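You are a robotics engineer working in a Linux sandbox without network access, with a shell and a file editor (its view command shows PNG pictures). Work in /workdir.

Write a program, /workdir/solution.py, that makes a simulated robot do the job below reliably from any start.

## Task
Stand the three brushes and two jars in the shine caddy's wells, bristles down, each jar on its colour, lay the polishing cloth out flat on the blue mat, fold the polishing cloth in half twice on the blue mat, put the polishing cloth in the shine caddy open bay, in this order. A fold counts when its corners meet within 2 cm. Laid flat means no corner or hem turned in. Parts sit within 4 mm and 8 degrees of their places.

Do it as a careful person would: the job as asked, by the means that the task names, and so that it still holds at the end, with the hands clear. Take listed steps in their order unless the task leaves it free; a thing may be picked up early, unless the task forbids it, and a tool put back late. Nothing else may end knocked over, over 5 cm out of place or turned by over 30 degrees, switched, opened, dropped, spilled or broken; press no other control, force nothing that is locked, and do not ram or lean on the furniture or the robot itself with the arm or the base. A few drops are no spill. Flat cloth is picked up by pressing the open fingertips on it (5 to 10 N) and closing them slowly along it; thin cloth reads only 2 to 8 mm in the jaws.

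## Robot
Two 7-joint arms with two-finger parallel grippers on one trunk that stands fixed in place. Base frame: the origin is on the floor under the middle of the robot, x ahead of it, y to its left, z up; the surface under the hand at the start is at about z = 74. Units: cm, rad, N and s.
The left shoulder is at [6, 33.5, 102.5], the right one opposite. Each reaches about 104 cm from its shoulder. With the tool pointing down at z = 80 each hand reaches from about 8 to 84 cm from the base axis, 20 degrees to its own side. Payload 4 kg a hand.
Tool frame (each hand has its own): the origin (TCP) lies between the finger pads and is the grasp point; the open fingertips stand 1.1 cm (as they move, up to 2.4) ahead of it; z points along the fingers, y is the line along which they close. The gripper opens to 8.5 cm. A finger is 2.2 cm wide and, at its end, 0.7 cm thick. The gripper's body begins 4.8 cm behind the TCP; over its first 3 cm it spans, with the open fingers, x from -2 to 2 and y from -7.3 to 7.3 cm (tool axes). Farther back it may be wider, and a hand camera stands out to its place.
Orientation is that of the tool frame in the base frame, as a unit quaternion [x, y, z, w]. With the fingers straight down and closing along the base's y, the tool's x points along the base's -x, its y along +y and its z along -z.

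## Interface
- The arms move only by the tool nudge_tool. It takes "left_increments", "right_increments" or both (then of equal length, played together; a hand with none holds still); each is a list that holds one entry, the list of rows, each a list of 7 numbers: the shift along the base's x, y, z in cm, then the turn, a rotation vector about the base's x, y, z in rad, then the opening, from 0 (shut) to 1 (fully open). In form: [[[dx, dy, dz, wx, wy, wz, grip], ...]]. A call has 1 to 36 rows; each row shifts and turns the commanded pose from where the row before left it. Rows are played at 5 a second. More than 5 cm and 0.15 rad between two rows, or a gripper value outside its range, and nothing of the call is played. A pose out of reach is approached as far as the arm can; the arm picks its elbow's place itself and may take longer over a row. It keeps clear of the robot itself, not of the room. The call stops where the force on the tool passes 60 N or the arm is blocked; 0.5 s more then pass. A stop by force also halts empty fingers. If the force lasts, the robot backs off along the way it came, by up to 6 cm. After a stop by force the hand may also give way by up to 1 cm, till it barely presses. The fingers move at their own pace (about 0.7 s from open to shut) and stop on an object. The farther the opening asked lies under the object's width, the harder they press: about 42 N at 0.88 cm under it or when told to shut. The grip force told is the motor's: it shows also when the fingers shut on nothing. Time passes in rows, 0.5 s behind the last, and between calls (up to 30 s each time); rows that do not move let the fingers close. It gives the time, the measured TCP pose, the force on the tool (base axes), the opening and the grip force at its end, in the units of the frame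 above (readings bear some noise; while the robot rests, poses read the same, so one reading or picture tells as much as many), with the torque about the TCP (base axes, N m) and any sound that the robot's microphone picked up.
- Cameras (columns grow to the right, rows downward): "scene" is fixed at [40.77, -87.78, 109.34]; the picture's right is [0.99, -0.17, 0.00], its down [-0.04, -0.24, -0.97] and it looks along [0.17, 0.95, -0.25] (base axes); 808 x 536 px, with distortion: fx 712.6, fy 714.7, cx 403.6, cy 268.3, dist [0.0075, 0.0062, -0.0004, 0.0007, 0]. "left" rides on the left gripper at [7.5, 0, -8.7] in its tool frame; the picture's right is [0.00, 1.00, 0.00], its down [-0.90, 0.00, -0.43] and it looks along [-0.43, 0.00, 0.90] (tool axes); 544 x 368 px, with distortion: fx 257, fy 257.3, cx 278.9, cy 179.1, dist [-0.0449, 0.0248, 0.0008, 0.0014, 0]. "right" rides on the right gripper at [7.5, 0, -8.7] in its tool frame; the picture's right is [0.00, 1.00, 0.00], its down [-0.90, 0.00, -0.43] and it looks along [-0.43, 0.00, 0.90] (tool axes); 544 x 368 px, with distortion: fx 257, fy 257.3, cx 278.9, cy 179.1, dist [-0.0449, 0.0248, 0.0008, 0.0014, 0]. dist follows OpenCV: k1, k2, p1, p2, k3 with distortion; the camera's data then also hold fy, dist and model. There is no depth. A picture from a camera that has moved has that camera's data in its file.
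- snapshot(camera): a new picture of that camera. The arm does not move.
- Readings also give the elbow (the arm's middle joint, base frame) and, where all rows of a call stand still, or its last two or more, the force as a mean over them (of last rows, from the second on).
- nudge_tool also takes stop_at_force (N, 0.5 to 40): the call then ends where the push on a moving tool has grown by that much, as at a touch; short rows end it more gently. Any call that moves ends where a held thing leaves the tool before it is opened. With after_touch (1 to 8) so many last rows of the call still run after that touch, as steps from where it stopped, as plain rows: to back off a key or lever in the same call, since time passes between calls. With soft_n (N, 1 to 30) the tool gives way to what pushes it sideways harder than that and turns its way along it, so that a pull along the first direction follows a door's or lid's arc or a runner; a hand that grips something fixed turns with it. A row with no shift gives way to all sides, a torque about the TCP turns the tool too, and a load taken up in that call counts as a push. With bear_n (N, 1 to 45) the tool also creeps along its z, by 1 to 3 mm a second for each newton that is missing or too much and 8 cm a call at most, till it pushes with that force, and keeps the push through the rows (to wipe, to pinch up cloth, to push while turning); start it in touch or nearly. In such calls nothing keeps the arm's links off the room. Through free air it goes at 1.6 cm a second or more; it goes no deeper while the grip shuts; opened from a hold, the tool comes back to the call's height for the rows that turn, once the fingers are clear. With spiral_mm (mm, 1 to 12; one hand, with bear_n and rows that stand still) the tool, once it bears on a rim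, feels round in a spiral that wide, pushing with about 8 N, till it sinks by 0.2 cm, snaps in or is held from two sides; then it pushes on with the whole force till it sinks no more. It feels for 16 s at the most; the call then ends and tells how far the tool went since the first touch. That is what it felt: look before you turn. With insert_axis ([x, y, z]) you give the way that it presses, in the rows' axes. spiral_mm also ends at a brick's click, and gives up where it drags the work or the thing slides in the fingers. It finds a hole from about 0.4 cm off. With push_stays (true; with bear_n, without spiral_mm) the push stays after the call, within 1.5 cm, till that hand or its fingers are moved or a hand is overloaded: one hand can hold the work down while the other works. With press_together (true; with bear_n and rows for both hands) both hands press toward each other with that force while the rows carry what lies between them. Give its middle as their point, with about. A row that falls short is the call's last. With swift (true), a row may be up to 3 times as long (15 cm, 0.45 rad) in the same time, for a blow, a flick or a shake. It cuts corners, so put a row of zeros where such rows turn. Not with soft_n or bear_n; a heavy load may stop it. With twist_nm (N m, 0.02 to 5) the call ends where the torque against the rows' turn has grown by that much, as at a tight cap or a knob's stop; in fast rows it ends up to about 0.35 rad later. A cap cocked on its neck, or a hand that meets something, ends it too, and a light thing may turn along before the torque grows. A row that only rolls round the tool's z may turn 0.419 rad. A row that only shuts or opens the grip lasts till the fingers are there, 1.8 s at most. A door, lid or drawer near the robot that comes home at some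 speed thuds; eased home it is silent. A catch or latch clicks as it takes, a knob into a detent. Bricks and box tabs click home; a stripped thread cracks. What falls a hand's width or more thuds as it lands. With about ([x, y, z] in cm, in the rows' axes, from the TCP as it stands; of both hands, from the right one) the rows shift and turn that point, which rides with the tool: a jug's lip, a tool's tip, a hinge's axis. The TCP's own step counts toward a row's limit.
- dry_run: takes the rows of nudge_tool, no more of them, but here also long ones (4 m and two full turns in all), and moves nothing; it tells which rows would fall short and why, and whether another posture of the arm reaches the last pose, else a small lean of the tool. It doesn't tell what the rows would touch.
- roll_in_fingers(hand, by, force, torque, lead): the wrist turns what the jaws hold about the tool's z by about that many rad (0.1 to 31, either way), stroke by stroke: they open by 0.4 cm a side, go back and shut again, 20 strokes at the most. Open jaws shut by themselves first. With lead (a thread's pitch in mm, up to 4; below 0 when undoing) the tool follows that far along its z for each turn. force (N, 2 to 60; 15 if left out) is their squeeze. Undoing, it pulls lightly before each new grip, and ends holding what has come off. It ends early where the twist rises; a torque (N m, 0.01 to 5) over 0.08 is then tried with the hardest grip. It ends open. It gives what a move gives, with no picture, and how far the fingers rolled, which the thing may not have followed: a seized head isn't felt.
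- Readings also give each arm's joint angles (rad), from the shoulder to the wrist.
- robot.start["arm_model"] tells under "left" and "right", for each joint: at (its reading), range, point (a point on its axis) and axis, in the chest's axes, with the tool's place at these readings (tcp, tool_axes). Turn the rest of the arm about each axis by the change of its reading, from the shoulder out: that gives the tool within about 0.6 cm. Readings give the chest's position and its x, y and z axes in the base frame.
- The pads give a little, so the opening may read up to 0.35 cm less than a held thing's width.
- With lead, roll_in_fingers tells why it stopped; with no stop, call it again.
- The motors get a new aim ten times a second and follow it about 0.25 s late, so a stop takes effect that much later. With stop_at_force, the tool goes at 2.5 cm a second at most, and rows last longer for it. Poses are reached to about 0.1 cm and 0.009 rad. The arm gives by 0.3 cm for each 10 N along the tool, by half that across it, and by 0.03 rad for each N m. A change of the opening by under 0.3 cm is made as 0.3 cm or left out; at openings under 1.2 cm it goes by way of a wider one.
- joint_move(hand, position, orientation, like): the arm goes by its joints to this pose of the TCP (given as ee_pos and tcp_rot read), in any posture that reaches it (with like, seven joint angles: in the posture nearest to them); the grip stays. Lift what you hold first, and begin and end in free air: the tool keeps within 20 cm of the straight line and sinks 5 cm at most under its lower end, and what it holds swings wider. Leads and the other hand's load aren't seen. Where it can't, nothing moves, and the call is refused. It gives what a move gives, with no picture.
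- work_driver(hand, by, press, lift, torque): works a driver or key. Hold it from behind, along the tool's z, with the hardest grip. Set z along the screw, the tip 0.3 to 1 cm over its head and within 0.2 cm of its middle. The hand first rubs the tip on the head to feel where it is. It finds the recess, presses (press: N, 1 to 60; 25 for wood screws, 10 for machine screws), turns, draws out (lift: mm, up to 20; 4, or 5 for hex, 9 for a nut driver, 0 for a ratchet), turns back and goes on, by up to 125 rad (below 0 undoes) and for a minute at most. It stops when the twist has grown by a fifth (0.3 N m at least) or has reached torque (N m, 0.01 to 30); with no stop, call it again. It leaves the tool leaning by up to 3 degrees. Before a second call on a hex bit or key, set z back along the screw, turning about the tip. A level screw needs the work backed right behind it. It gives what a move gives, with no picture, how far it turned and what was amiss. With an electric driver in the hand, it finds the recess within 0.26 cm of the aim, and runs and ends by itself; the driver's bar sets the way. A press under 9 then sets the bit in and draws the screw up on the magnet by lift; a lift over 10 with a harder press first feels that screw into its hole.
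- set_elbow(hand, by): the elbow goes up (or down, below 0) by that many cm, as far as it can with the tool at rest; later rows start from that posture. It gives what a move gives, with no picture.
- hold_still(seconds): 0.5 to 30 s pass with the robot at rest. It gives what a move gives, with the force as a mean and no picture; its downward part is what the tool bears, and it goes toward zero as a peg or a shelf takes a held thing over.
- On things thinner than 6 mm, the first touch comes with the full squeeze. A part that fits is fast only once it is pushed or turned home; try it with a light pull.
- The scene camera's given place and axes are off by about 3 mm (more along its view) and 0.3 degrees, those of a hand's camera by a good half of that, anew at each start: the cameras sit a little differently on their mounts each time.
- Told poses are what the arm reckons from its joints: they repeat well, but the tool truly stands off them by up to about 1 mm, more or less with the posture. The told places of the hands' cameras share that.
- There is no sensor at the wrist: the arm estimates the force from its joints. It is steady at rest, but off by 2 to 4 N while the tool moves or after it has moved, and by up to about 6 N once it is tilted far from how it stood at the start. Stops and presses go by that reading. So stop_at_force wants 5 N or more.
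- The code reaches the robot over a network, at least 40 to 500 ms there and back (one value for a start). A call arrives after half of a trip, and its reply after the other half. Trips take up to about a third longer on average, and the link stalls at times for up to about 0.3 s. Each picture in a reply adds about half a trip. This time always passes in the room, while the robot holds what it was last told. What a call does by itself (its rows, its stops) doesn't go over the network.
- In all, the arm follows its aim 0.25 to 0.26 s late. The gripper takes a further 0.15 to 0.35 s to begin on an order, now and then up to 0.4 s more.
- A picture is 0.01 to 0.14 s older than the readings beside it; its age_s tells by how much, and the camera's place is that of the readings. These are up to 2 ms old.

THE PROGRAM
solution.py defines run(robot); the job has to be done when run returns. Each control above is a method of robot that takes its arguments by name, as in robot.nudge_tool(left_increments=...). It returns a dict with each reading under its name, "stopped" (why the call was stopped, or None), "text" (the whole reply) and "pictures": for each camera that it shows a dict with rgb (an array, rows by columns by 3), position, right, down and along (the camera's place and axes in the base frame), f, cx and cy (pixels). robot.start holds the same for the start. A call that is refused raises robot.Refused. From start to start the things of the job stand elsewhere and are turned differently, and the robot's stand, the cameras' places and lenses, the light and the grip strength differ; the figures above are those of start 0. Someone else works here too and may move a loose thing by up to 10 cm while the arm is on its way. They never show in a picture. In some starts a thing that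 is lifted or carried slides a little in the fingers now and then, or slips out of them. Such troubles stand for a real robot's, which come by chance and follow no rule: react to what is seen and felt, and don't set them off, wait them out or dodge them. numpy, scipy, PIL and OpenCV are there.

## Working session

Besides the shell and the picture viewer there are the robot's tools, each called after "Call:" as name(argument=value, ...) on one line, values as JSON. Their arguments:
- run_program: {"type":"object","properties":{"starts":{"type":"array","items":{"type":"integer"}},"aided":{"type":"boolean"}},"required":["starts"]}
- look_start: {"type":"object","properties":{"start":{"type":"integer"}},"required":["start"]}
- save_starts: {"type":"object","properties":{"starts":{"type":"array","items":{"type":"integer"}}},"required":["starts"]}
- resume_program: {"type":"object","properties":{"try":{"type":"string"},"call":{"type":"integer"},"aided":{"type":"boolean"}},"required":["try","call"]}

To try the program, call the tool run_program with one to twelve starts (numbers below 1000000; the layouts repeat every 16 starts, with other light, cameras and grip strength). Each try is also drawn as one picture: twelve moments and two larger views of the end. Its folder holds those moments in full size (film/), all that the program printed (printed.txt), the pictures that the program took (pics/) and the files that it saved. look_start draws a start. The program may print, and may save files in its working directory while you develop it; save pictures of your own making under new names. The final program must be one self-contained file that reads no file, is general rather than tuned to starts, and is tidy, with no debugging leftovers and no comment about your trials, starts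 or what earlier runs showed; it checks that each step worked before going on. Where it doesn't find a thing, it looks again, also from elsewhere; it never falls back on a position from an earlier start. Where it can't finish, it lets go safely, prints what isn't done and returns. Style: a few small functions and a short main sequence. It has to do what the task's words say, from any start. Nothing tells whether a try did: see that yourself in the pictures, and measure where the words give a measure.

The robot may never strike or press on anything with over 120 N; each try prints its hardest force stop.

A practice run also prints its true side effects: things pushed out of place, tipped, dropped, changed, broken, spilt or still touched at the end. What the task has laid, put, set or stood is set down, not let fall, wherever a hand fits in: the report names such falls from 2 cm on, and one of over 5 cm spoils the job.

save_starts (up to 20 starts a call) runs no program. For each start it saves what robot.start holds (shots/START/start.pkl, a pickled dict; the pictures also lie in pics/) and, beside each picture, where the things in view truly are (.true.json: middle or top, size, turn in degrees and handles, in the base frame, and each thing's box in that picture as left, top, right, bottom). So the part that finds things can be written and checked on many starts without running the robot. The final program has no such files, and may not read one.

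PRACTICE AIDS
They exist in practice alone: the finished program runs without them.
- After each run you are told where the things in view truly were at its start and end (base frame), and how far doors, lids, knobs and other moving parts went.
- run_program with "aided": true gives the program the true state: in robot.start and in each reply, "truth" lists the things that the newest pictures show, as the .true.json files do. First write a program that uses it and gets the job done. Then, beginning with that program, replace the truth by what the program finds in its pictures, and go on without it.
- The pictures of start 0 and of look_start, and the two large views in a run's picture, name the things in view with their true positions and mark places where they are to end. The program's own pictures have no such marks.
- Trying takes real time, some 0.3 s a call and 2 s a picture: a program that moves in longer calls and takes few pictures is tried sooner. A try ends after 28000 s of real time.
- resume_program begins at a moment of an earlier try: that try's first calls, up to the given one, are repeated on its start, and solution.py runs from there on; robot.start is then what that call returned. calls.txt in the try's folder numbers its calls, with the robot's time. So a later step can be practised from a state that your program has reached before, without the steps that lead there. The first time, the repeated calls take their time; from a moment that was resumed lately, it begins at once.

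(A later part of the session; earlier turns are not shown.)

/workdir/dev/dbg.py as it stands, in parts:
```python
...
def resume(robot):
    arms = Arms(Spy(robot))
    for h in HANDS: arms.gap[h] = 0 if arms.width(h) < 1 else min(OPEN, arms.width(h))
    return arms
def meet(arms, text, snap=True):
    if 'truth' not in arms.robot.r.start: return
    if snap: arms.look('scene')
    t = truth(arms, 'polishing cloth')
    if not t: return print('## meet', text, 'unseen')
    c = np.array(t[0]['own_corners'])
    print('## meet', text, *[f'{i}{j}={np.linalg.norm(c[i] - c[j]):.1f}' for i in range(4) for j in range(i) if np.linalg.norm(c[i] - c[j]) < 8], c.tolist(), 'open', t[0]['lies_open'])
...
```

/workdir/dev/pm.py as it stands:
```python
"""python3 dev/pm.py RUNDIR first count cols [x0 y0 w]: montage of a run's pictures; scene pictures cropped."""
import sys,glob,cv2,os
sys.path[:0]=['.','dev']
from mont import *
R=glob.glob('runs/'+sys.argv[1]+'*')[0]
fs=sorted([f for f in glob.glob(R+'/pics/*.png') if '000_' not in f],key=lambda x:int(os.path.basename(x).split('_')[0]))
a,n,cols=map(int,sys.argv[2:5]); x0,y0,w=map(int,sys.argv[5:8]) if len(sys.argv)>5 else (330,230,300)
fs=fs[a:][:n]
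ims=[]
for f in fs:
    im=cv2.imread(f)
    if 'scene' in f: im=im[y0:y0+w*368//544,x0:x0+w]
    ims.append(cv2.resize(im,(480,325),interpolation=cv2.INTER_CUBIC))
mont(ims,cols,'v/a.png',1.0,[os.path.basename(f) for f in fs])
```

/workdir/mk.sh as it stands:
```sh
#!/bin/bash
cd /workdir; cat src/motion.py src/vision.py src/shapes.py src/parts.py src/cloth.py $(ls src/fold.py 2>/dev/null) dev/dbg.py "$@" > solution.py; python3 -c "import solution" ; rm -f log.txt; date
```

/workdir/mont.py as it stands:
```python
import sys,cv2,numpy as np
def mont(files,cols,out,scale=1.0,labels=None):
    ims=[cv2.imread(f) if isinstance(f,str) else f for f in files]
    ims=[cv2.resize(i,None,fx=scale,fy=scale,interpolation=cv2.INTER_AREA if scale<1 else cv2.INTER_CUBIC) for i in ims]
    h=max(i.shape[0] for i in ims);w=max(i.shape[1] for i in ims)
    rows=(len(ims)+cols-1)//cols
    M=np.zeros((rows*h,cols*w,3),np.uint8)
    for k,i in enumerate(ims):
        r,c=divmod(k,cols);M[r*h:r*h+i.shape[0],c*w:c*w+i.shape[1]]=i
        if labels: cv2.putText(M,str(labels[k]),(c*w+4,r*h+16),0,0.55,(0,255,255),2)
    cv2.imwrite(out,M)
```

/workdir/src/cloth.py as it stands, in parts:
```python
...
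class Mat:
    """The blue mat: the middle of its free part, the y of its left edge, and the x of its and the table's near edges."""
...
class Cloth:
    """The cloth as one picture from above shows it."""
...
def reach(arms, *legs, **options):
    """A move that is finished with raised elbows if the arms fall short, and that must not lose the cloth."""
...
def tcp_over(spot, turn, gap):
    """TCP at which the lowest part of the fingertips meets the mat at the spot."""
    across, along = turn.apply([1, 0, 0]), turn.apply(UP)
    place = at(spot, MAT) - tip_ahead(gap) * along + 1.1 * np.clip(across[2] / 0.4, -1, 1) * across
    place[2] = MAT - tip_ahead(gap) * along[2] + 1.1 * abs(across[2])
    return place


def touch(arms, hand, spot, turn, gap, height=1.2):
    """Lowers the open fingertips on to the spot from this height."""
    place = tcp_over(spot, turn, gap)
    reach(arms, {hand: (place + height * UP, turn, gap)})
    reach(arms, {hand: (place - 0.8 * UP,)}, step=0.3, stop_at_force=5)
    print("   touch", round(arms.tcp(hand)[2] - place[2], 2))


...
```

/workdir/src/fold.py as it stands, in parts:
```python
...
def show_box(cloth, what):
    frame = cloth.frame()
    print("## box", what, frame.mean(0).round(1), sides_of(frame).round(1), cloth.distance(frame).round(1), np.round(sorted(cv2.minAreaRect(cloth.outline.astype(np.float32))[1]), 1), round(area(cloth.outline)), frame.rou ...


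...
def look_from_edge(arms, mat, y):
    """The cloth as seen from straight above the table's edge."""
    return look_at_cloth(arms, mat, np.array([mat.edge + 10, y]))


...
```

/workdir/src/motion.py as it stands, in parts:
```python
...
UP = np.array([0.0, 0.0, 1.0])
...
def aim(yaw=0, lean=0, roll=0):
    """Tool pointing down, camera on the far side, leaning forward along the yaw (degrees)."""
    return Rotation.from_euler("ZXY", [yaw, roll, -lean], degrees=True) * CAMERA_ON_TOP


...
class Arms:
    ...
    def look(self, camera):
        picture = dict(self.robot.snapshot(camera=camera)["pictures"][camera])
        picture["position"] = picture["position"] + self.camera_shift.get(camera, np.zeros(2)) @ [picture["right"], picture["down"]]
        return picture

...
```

```bash
cd /workdir; for r in 094 095; do grep -E '^##|!!|touch' runs/$r*/log.txt | grep -v -E 'look|STEP' | cut -c1-200; python3 dev/pm.py $r -12 12 4 300 260 340; cp v/a.png v/$r.png; done; python3 -c "
import cv2,numpy as np
cv2.imwrite('v/a.png',np.vstack([cv2.imread('v/094.png'),cv2.imread('v/095.png')]))"
```

```text
   touch 0.48
## meet touch 10=0.6 20=1.4 21=1.0 30=0.7 31=0.9 32=1.3 [[56.4, -5.1, 74.2], [55.9, -5.4, 74.3], [55.1, -4.8, 74.6], [56.4, -4.8, 74.8]] open 0.26
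## w [0.32]
## meet right 10=0.3 20=3.2 21=2.9 30=3.1 31=2.9 32=0.4 [[56.6, -5.0, 74.2], [56.7, -4.8, 74.4], [58.3, -4.0, 76.7], [58.4, -4.4, 76.7]] open 0.25
   touch 0.3
## meet touch 10=0.3 20=3.2 21=2.9 30=3.2 31=2.9 32=0.4 [[56.6, -5.0, 74.2], [56.7, -4.8, 74.4], [58.3, -4.0, 76.7], [58.3, -4.4, 76.8]] open 0.24
## w [0.44]
## meet left 10=0.3 20=3.2 21=3.0 30=3.2 31=3.0 32=0.4 [[56.6, -5.0, 74.2], [56.6, -4.8, 74.4], [58.3, -4.0, 76.7], [58.3, -4.4, 76.8]] open 0.24
## meet hang 10=0.7 32=0.4 [[71.5, -2.2, 86.1], [72.1, -2.4, 86.4], [71.9, -3.9, 95.3], [72.0, -4.3, 95.4]] open 0.12
## meet laid 10=1.9 21=6.4 31=6.6 32=0.4 [[64.5, -0.2, 74.2], [63.4, -1.8, 74.2], [57.8, -3.9, 76.6], [57.8, -4.3, 76.7]] open 0.22
## meet end 10=1.9 21=7.3 31=7.4 32=1.4 [[64.5, -0.2, 74.2], [63.4, -1.8, 74.2], [56.4, -3.6, 75.2], [56.7, -4.9, 74.7]] open 0.25
## box end [63.9  2.4] [16.1 12.4 15.8 14.2] [2.2 0.5 0.7 0.4] [14.4 16.9] 206 [[71.4, 10.8], [55.6, 7.3], [56.5, -5.1], [72.2, -3.4]]
   !! ['right hand out of reach, approached as far as the arm can: row 8 (row 8: the arm would meet the other arm; short by 2.1 ']
   !! ['left hand out of reach, approached as far as the arm can: row 1']
   !! ['right hand out of reach, approached as far as the arm can: row 1']
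   !! ['right hand out of reach, approached as far as the arm can: row 1 (row 1: the arm would meet the other arm; short by 2.1 ']
   touch 0.04
## w 0.64
## meet right 10=0.3 20=1.2 21=0.9 30=1.3 31=1.0 32=1.1 [[55.8, -4.0, 76.0], [55.8, -4.1, 76.3], [55.5, -4.7, 76.9], [56.3, -4.0, 77.2]] open 0.21
   touch 0.24
## meet touch 10=0.4 20=1.2 21=0.8 30=1.4 31=1.0 32=1.1 [[55.8, -4.0, 76.0], [55.8, -4.1, 76.4], [55.6, -4.7, 76.9], [56.3, -4.0, 77.3]] open 0.21
## w [0.28]
## meet left 10=0.3 20=1.2 21=0.9 30=1.4 31=1.1 32=1.1 [[55.8, -4.0, 76.0], [55.8, -4.1, 76.3], [55.6, -4.7, 76.9], [56.3, -4.0, 77.3]] open 0.2
## meet hang 10=0.5 20=1.2 21=0.8 30=1.4 31=1.0 32=1.1 [[69.7, -3.8, 94.6], [69.5, -3.9, 95.0], [69.1, -4.5, 95.4], [69.8, -3.9, 96.0]] open 0.12
## meet laid 10=0.3 20=1.2 21=0.9 30=1.4 31=1.1 32=1.2 [[55.6, -3.8, 76.1], [55.5, -3.9, 76.4], [55.0, -4.5, 76.8], [55.6, -3.8, 77.5]] open 0.19
## meet end 10=1.8 20=2.5 21=1.0 30=2.1 31=1.0 32=0.9 [[55.2, -2.4, 74.2], [54.2, -1.6, 75.4], [53.3, -2.0, 75.7], [54.1, -2.4, 76.0]] open 0.21
## box end [63.3  0.9] [14.2  9.7 15.  14.5] [1.5 1.1 0.4 0.3] [13.2 16.1] 167 [[72.8, 6.3], [58.5, 6.6], [54.0, -2.0], [68.1, -7.4]]
   !! ['right hand out of reach, approached as far as the arm can: row 8 (row 8: the arm would meet the other arm; short by 0.6 ']
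   !! ['left hand out of reach, approached as far as the arm can: row 1']
   !! ['right hand out of reach, approached as far as the arm can: row 1']
   !! ['right hand out of reach, approached as far as the arm can: row 1 (row 1: the arm would meet the other arm; short by 2.0 ']
```

View /workdir/v/a.png

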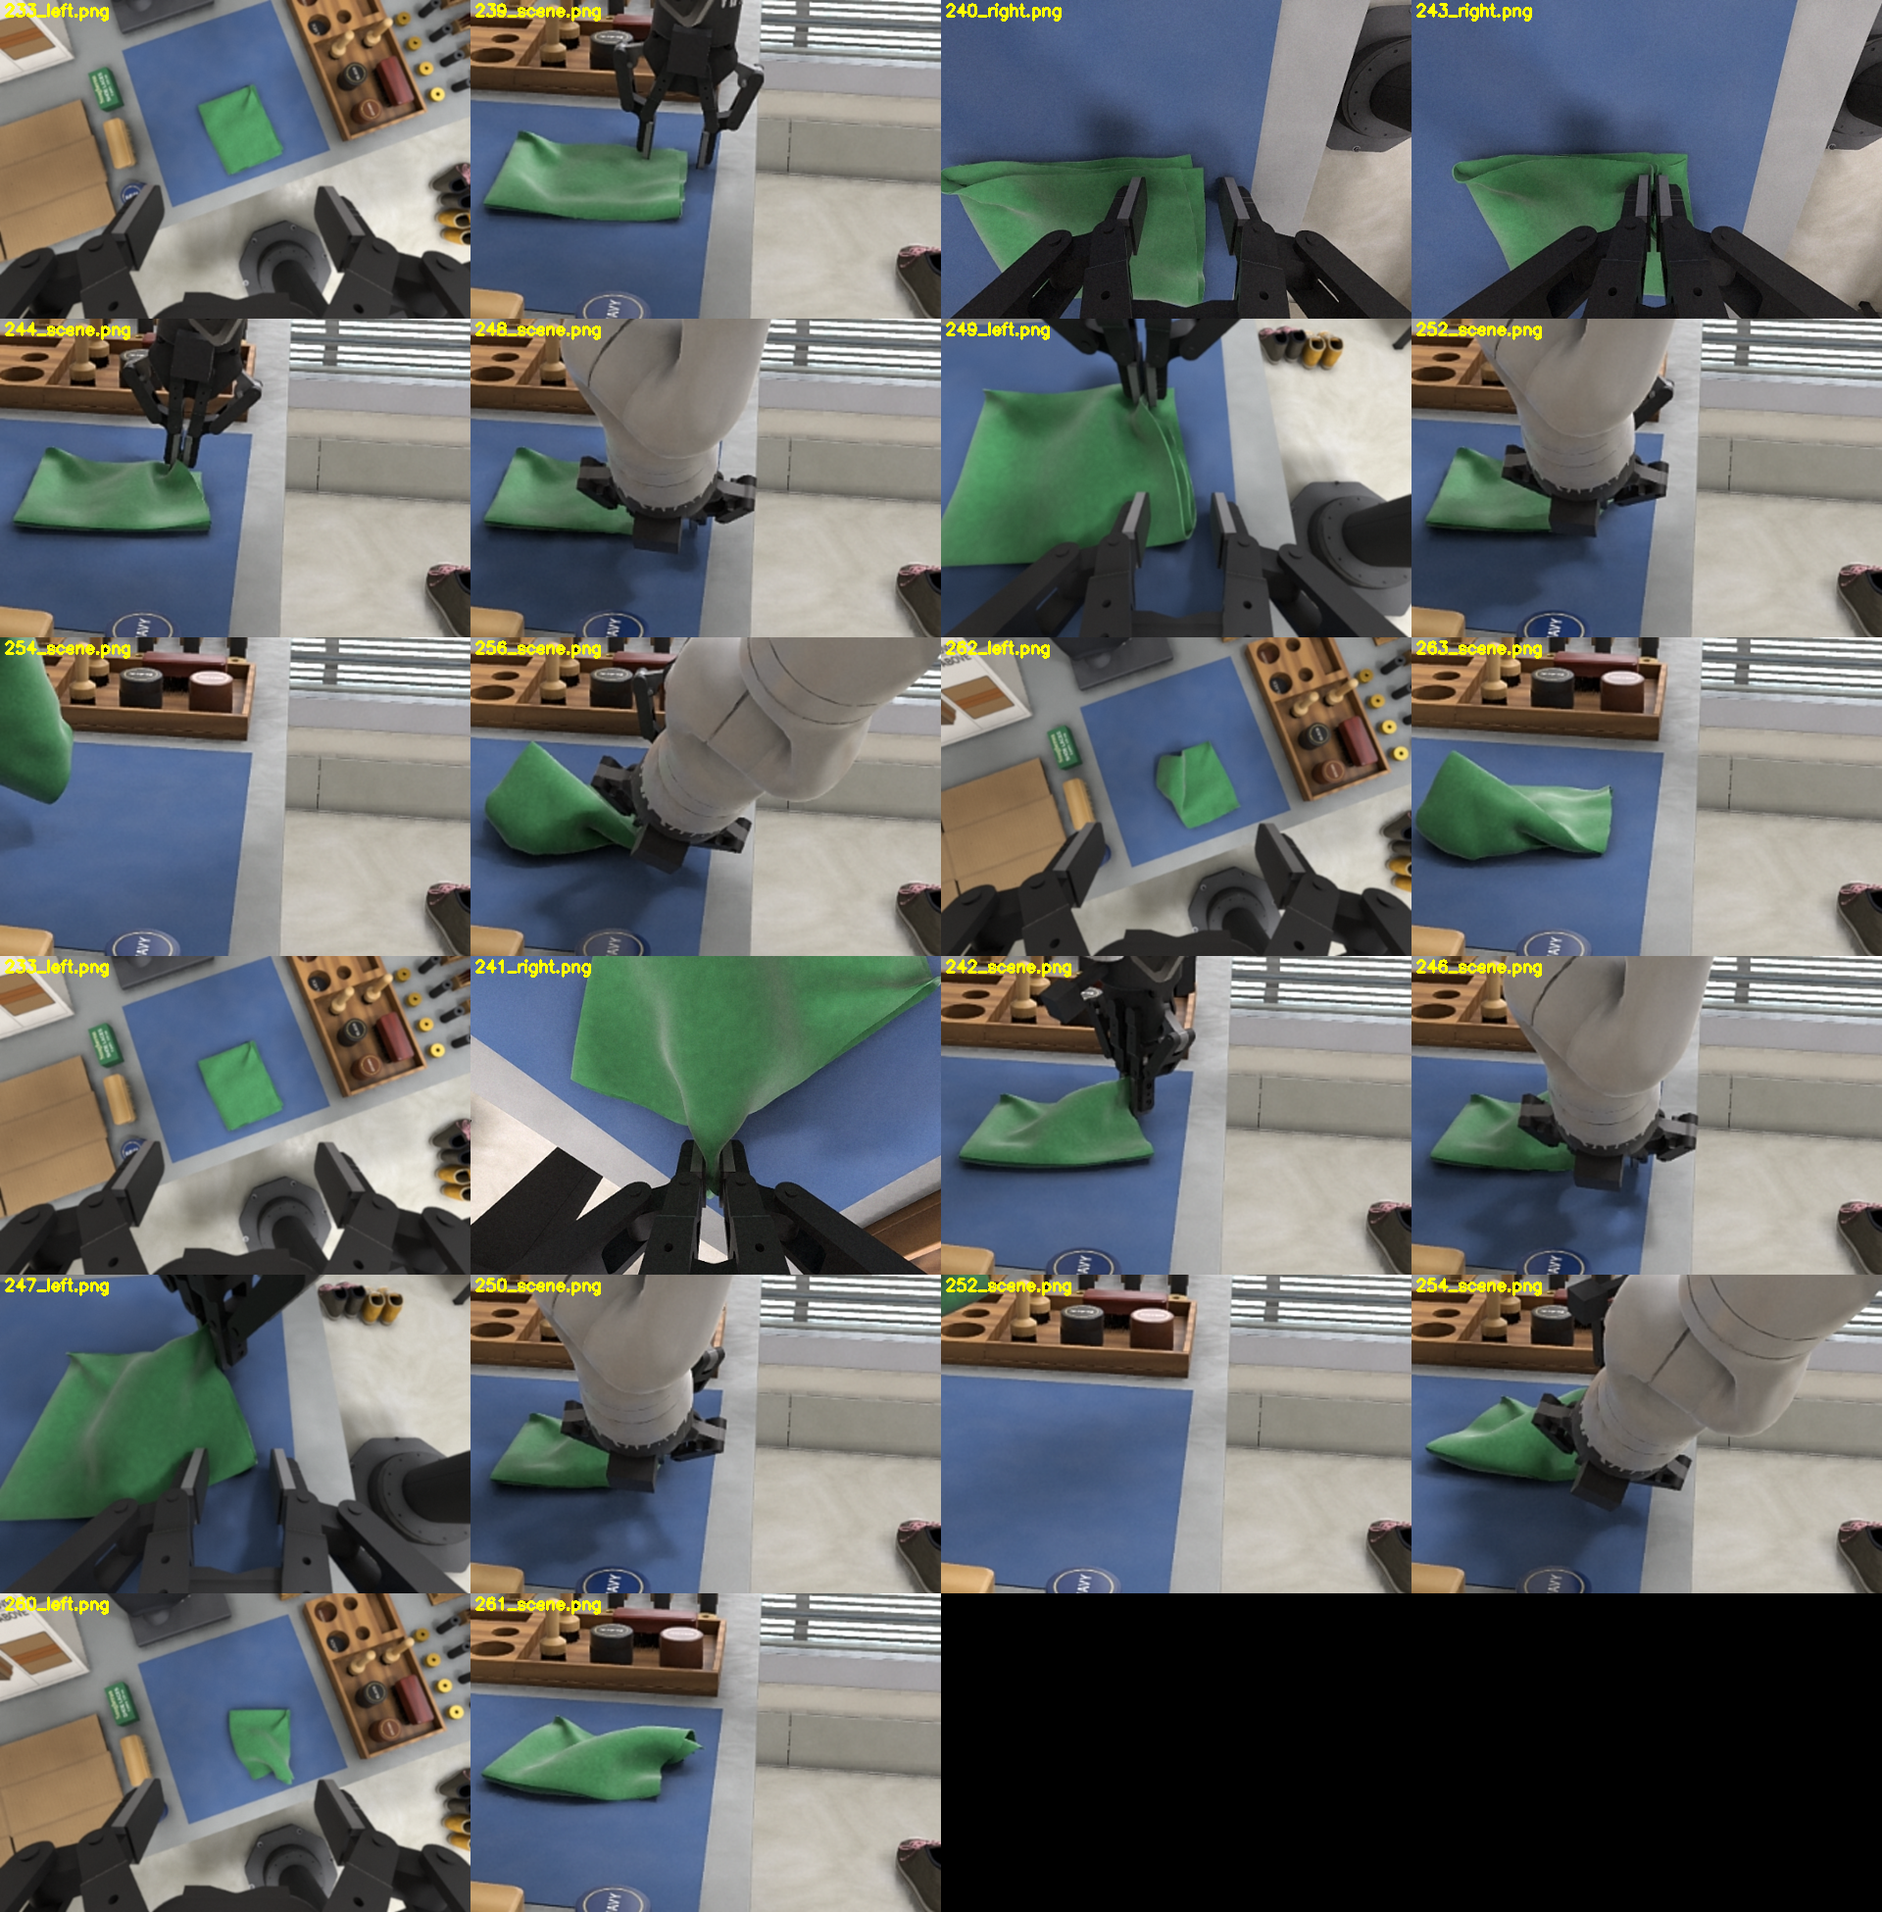

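```bash
cd /workdir && cat > dev/e48.py <<'E'

def run(robot):
    arms = resume(robot)
    mat = Mat([70.7, 3.2], 20.8, 52.8, 48.78)
    arms.camera_shift = {'left': np.array([0.08, 0.32]), 'right': np.array([0.02, 0])}
    cloth = Cloth(arms.look('left'), mat)
    frame = cloth.frame()
    spot = frame[[0, 3]].mean(0) + [2.0, 0.8]
    turn = aim(0, 5)
    reach(arms, {'left': (tcp_over(spot, turn, 8) + 8 * UP, turn, 8)})
    touch(arms, 'left', spot, turn, 8, 2)
    start = arms.place['left'] + 0.08 * UP
    for d in (2, 3.5, 5.5, 9):
        reach(arms, {'left': (start - [d, 0, 0],)}, step=0.5)
        meet(arms, f'pushed {d}')
    reach(arms, {'left': (arms.place['left'] + [1.5, 0, 0],)}, {'left': (arms.place['left'] + [1.5, 0, 8],)})
    cloth = look_from_edge(arms, mat, 3)
    meet(arms, 'end'); show_box(cloth, 'end')
E
./mk.sh dev/e48.py
```

```text
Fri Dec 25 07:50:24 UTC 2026
```

Call:
resume_program(try="088_start11", call=192, aided=true)

```text
start 11: the program ran to its end; ended at 362 s after 17 calls; force stops 0; side effects: none; picture: runs/096_start11/film.png
truly, at the start (base frame, cm): black cream jar middle [65.2, -23.6, 76.9], turned 0.0 degrees; brown cream jar middle [57.4, -23.6, 76.9], turned 0.0 degrees; dauber brush middle [71.8, -23.3, 78.7], turned -90.0 degrees; dauber brush middle [71.8, -31.3, 78.7], turned -90.0 degrees; shine brush middle [61.2, -31.3, 76.8], turned 0.0 degrees; polishing cloth middle [78.1, -6.7, 76.0], its own corners [[73.6, 1.4, 74.2], [69.3, -7.6, 74.5], [84.9, -9.7, 74.2], [84.1, 0.9, 74.3]], 24% lying open; blue mat top [70.8, 3.0, 74.1], turned -90.0 degrees; shine caddy open bay top [64.3, -27.3, 74.8], turned 0.0 degrees; navy cream jar middle [57.3, 26.3, 76.1], turned -90.0 degrees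; thumb nut middle [55.8, -41.2, 74.7], turned -90.0 degrees; suede brush middle [68.3, 26.3, 76.0], turned -2.0 degrees; spacer middle [55.8, -46.8, 75.7], turned -90.0 degrees; thumb nut middle [62.0, -41.2, 74.7], turned -90.0 degrees; spacer middle [62.0, -46.8, 75.7], turned -90.0 degrees; sole brush middle [56.3, -56.5, 76.0], turned -88.0 degrees; thumb nut middle [68.2, -41.2, 74.7], turned -90.0 degrees
truly, at the end (base frame, cm): black cream jar middle [65.2, -23.6, 76.9], turned 0.0 degrees; brown cream jar middle [57.4, -23.6, 76.9], turned 0.0 degrees; dauber brush middle [71.8, -23.3, 78.7], turned -90.0 degrees; dauber brush middle [71.8, -31.3, 78.7], turned -90.0 degrees; shine brush middle [61.2, -31.3, 76.8], turned 0.0 degrees; polishing cloth middle [58.7, 1.0, 74.7], its own corners [[53.9, -6.9, 74.2], [53.5, -7.4, 74.3], [52.5, -6.9, 74.8], [53.7, -6.6, 75.1]], 26% lying open; blue mat top [70.8, 3.0, 74.1], turned -90.0 degrees; shine caddy open bay top [64.3, -27.3, 74.8], turned 0.0 degrees; thumb nut middle [55.8, -41.2, 74.7], turned -90.0 degrees; thumb nut middle [62.0, -41.2, 74.7], turned -90.0 degrees; spacer middle [55.8, -46.8, 75.7], turned -90.0 degrees; spacer middle [62.0, -46.8, 75.7], turned -90.0 degrees; thumb nut middle [68.2, -41.2, 74.7], turned -90.0 degrees; shine caddy middle [71.0, -27.3, 75.4], turned 0.0 degrees; spacer middle [68.2, -46.8, 75.7], turned -90.0 degrees; thumb nut middle [74.4, -41.2, 74.7], turned -90.0 degrees
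```

```bash
cd /workdir; grep -E '^##|!!|touch' runs/096*/log.txt | cut -c1-260; python3 dev/pm.py 096 -6 6 3 300 260 340
```

```text
   touch 0.06
## meet pushed 2 10=0.6 20=1.5 21=1.2 30=0.9 31=1.0 32=1.1 [[56.4, -5.1, 74.2], [55.9, -5.5, 74.3], [55.1, -4.8, 74.8], [56.2, -4.8, 75.0]] open 0.25
## meet pushed 3.5 10=0.6 20=1.4 21=1.1 30=0.9 31=1.1 32=1.2 [[56.3, -5.1, 74.2], [55.8, -5.5, 74.3], [55.0, -4.8, 74.7], [56.2, -4.8, 75.0]] open 0.24
## meet pushed 5.5 10=0.6 20=1.4 21=1.1 30=0.9 31=1.0 32=1.1 [[55.3, -5.7, 74.2], [54.8, -6.1, 74.3], [54.0, -5.5, 74.7], [55.1, -5.4, 75.0]] open 0.23
## meet pushed 9 10=0.6 20=1.5 21=1.2 30=1.0 31=1.1 32=1.2 [[53.9, -6.9, 74.2], [53.5, -7.4, 74.3], [52.5, -7.0, 74.8], [53.6, -6.6, 75.1]] open 0.22
## meet end 10=0.6 20=1.5 21=1.2 30=1.0 31=1.1 32=1.3 [[53.9, -6.9, 74.2], [53.5, -7.4, 74.3], [52.5, -6.9, 74.8], [53.7, -6.6, 75.1]] open 0.26
## box end [58.7  1.3] [16.5 13.  16.4 13.3] [0.8 0.5 0.6 0.1] [13.6 16.8] 215 [[65.0, 10.0], [49.2, 5.2], [52.3, -7.4], [68.1, -2.9]]
```

View /workdir/v/a.png

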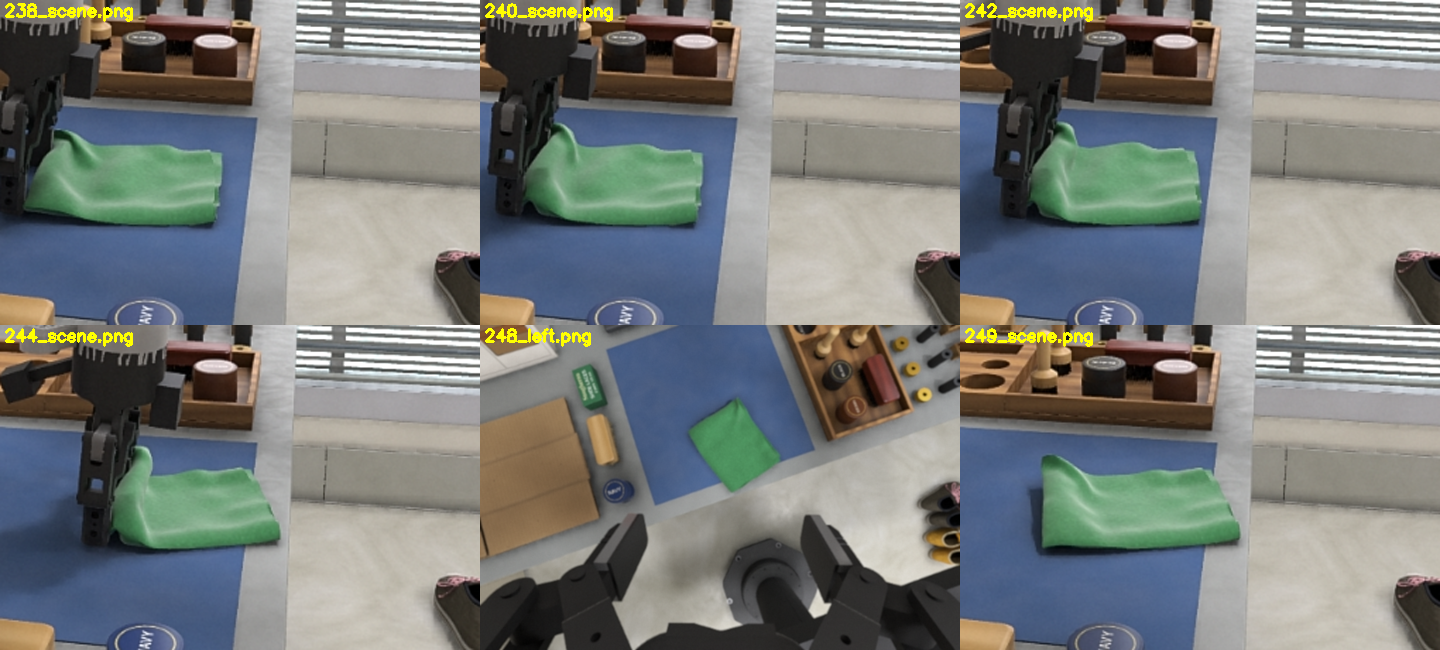

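```bash
cd /workdir; wc -l src/*.py; cat mk.sh; cat src/motion.py
```

```text
  495 src/cloth.py
  233 src/fold.py
  179 src/motion.py
  227 src/parts.py
  134 src/shapes.py
   74 src/vision.py
 1342 total
#!/bin/bash
cd /workdir; cat src/motion.py src/vision.py src/shapes.py src/parts.py src/cloth.py $(ls src/fold.py 2>/dev/null) dev/dbg.py "$@" > solution.py; python3 -c "import solution" ; rm -f log.txt; date
from collections import namedtuple

import cv2
import numpy as np
from scipy.optimize import least_squares
from scipy.spatial.transform import Rotation

HANDS = ("left", "right")
OTHER = {"left": "right", "right": "left"}
SIDE = {"left": 1, "right": -1}
TABLE = 74.0
MAT = TABLE + 0.1
OPEN = 8.5
WRIST_TO_TCP = 30.95
WRIST_REACH = 71.5
CAMERA_ON_TOP = Rotation.from_quat([1, 0, 0, 0])
UP = np.array([0.0, 0.0, 1.0])
CAMERA = np.array([7.5, 0.0, -8.7])


class Failed(Exception):
    """A step did not work out."""


# ---------------------------------------------------------------- geometry

def unit(v):
    return np.asarray(v, float) / (np.linalg.norm(v) + 1e-9)


def heading(degrees):
    return np.array([np.cos(np.radians(degrees)), np.sin(np.radians(degrees))])


def bearing(v):
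    return np.degrees(np.arctan2(v[1], v[0]))


def wrap(degrees, period=360):
    return (degrees + period / 2) % period - period / 2


def at(xy, z):
    return np.array([xy[0], xy[1], z], float)


def aim(yaw=0, lean=0, roll=0):
    """Tool pointing down, camera on the far side, leaning forward along the yaw (degrees)."""
    return Rotation.from_euler("ZXY", [yaw, roll, -lean], degrees=True) * CAMERA_ON_TOP


def angles(turn):
    yaw, roll, pitch = (turn * CAMERA_ON_TOP.inv()).as_euler("ZXY", degrees=True)
    return np.array([yaw, -pitch, roll])


def shoulder(hand):
    return np.array([6.0, 33.5 * SIDE[hand], 102.5])


def reaches(hand, point, turn):
    wrist = point - WRIST_TO_TCP * turn.apply(UP)
    return np.linalg.norm(wrist - shoulder(hand)) < WRIST_REACH


def least_lean(hand, points, yaw, least=0):
    """The smallest lean with which the hand reaches all the points, or None."""
    for lean in range(least, 56):
        if all(reaches(hand, p, aim(yaw, lean)) for p in points):
            return lean
    return None


def tip_ahead(gap):
    """How far the fingertips stand ahead of the TCP at this opening."""
    return 2.4 - 1.3 * (gap / OPEN) ** 2


# ---------------------------------------------------------------- arms

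class Arms:
    """Moves both hands along straight legs and keeps track of their commanded poses."""

    def __init__(self, robot):
        self.robot = robot
        self.reading = robot.start
        self.place, self.turn, self.gap = {}, {}, {}
        self.camera_shift = {hand: np.zeros(2) for hand in HANDS}
        for hand in HANDS:
            self.sync(hand)
            self.gap[hand] = OPEN

    def sync(self, hand):
        self.place[hand] = self.tcp(hand)
        self.turn[hand] = Rotation.from_quat(self.reading[hand + "_tcp_rot"])

    def tcp(self, hand):
        return np.array(self.reading[hand + "_ee_pos"], float)

    def width(self, hand):
        return self.reading[hand + "_finger_gap"]

    def force(self, hand):
        return np.array(self.reading[hand + "_ft_force"], float)

    def look(self, camera):
        picture = dict(self.robot.snapshot(camera=camera)["pictures"][camera])
        picture["position"] = picture["position"] + self.camera_shift.get(camera, np.zeros(2)) @ [picture["right"], picture["down"]]
        return picture

    def play(self, rows, **options):
        """Plays rows for one or both hands; True if all of them were played in full."""
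        for first in range(0, len(next(iter(rows.values()))), 36):
            part = {hand: np.array(own[first:first + 36], float) for hand, own in rows.items()}
            self.reading = self.robot.nudge_tool(
                **{hand + "_increments": [own.tolist()] for hand, own in part.items()}, **options)
            cut = bool(self.reading["stopped"]) or "out of reach" in self.reading["text"]
            for hand, own in part.items():
                self.place[hand] = self.place[hand] + own[:, :3].sum(0)
                for row in own:
                    self.turn[hand] = Rotation.from_rotvec(row[3:6]) * self.turn[hand]
                self.gap[hand] = own[-1, 6] * OPEN
                if cut or np.linalg.norm(self.place[hand] - self.tcp(hand)) > 0.8:
                    self.sync(hand)
            if cut:
                return False
        return True

    def move(self, *legs, step=4.0, ease=False, rest=0, **options):
        """Each leg maps hands to (place, turn, gap), where None or a missing item means no change."""
        hands = [hand for hand in HANDS if any(hand in leg for leg in legs)]
        now = {hand: (self.place[hand], self.turn[hand], self.gap[hand]) for hand in hands}
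        rows = {hand: [] for hand in hands}
        for leg in legs:
            goal = {hand: [old if new is None else new for old, new in
                           zip(now[hand], [*leg.get(hand, ()), None, None, None])] for hand in hands}
            changes = {hand: self.change(now[hand], goal[hand]) for hand in hands}
            count = max(max(1, np.linalg.norm(c[:3]) / step, np.linalg.norm(c[3:]) / 0.143) for c in changes.values())
            share = np.linspace(0, 1, int(np.ceil(count * (1.6 if ease else 1))) + 1)
            if ease:
                share = (1 - np.cos(np.pi * share)) / 2
            for hand in hands:
                rows[hand] += [[*part * changes[hand], goal[hand][2] / OPEN] for part in np.diff(share)]
            now = goal
        for hand in hands:
            rows[hand] += [[0] * 6 + [now[hand][2] / OPEN]] * rest
        return self.play(rows, **options)

    @staticmethod
    def change(start, goal):
        """The shift and the turn that lead from one pose to another."""
        return np.r_[np.subtract(goal[0], start[0]), (goal[1] * start[1].inv()).as_rotvec()]

    def raise_elbows(self, hands=HANDS):
        for hand in hands:
            self.reading = self.robot.set_elbow(hand=hand, by=30)

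    def fell_short(self):
        return not self.reading["stopped"] or "blocked" in self.reading["text"]

    def twisted(self, hand):
        joints = self.reading[hand + "_joint angles"]
        return abs(joints[0]) > 2.2 or abs(joints[4]) > 1.6 or abs(joints[6]) > 2.4

    def untwist(self, hand, place, turn):
        """Brings an arm whose wrist has flipped over back to its usual posture, at a pose in free air."""
        print("## untwist", hand, self.reading[hand + "_joint angles"])
        try:
            self.reading = self.robot.joint_move(hand=hand, position=list(place), orientation=turn.as_quat().tolist(),
                                                 like=[0, 0.5, 0, 1.7, 0, 0.6, 0])
        except self.robot.Refused:
            print("## refused")
        self.sync(hand)

    def turn_cameras_up(self):
        """Half a turn of each wrist, the way its joint allows, so that leaning lifts the camera."""
        self.play({hand: [[0, 0, 0, 0, 0, np.sign(self.reading[hand + "_joint angles"][6]) * SIDE[hand] * np.pi / 8, 1]] * 8
                   for hand in HANDS})
```

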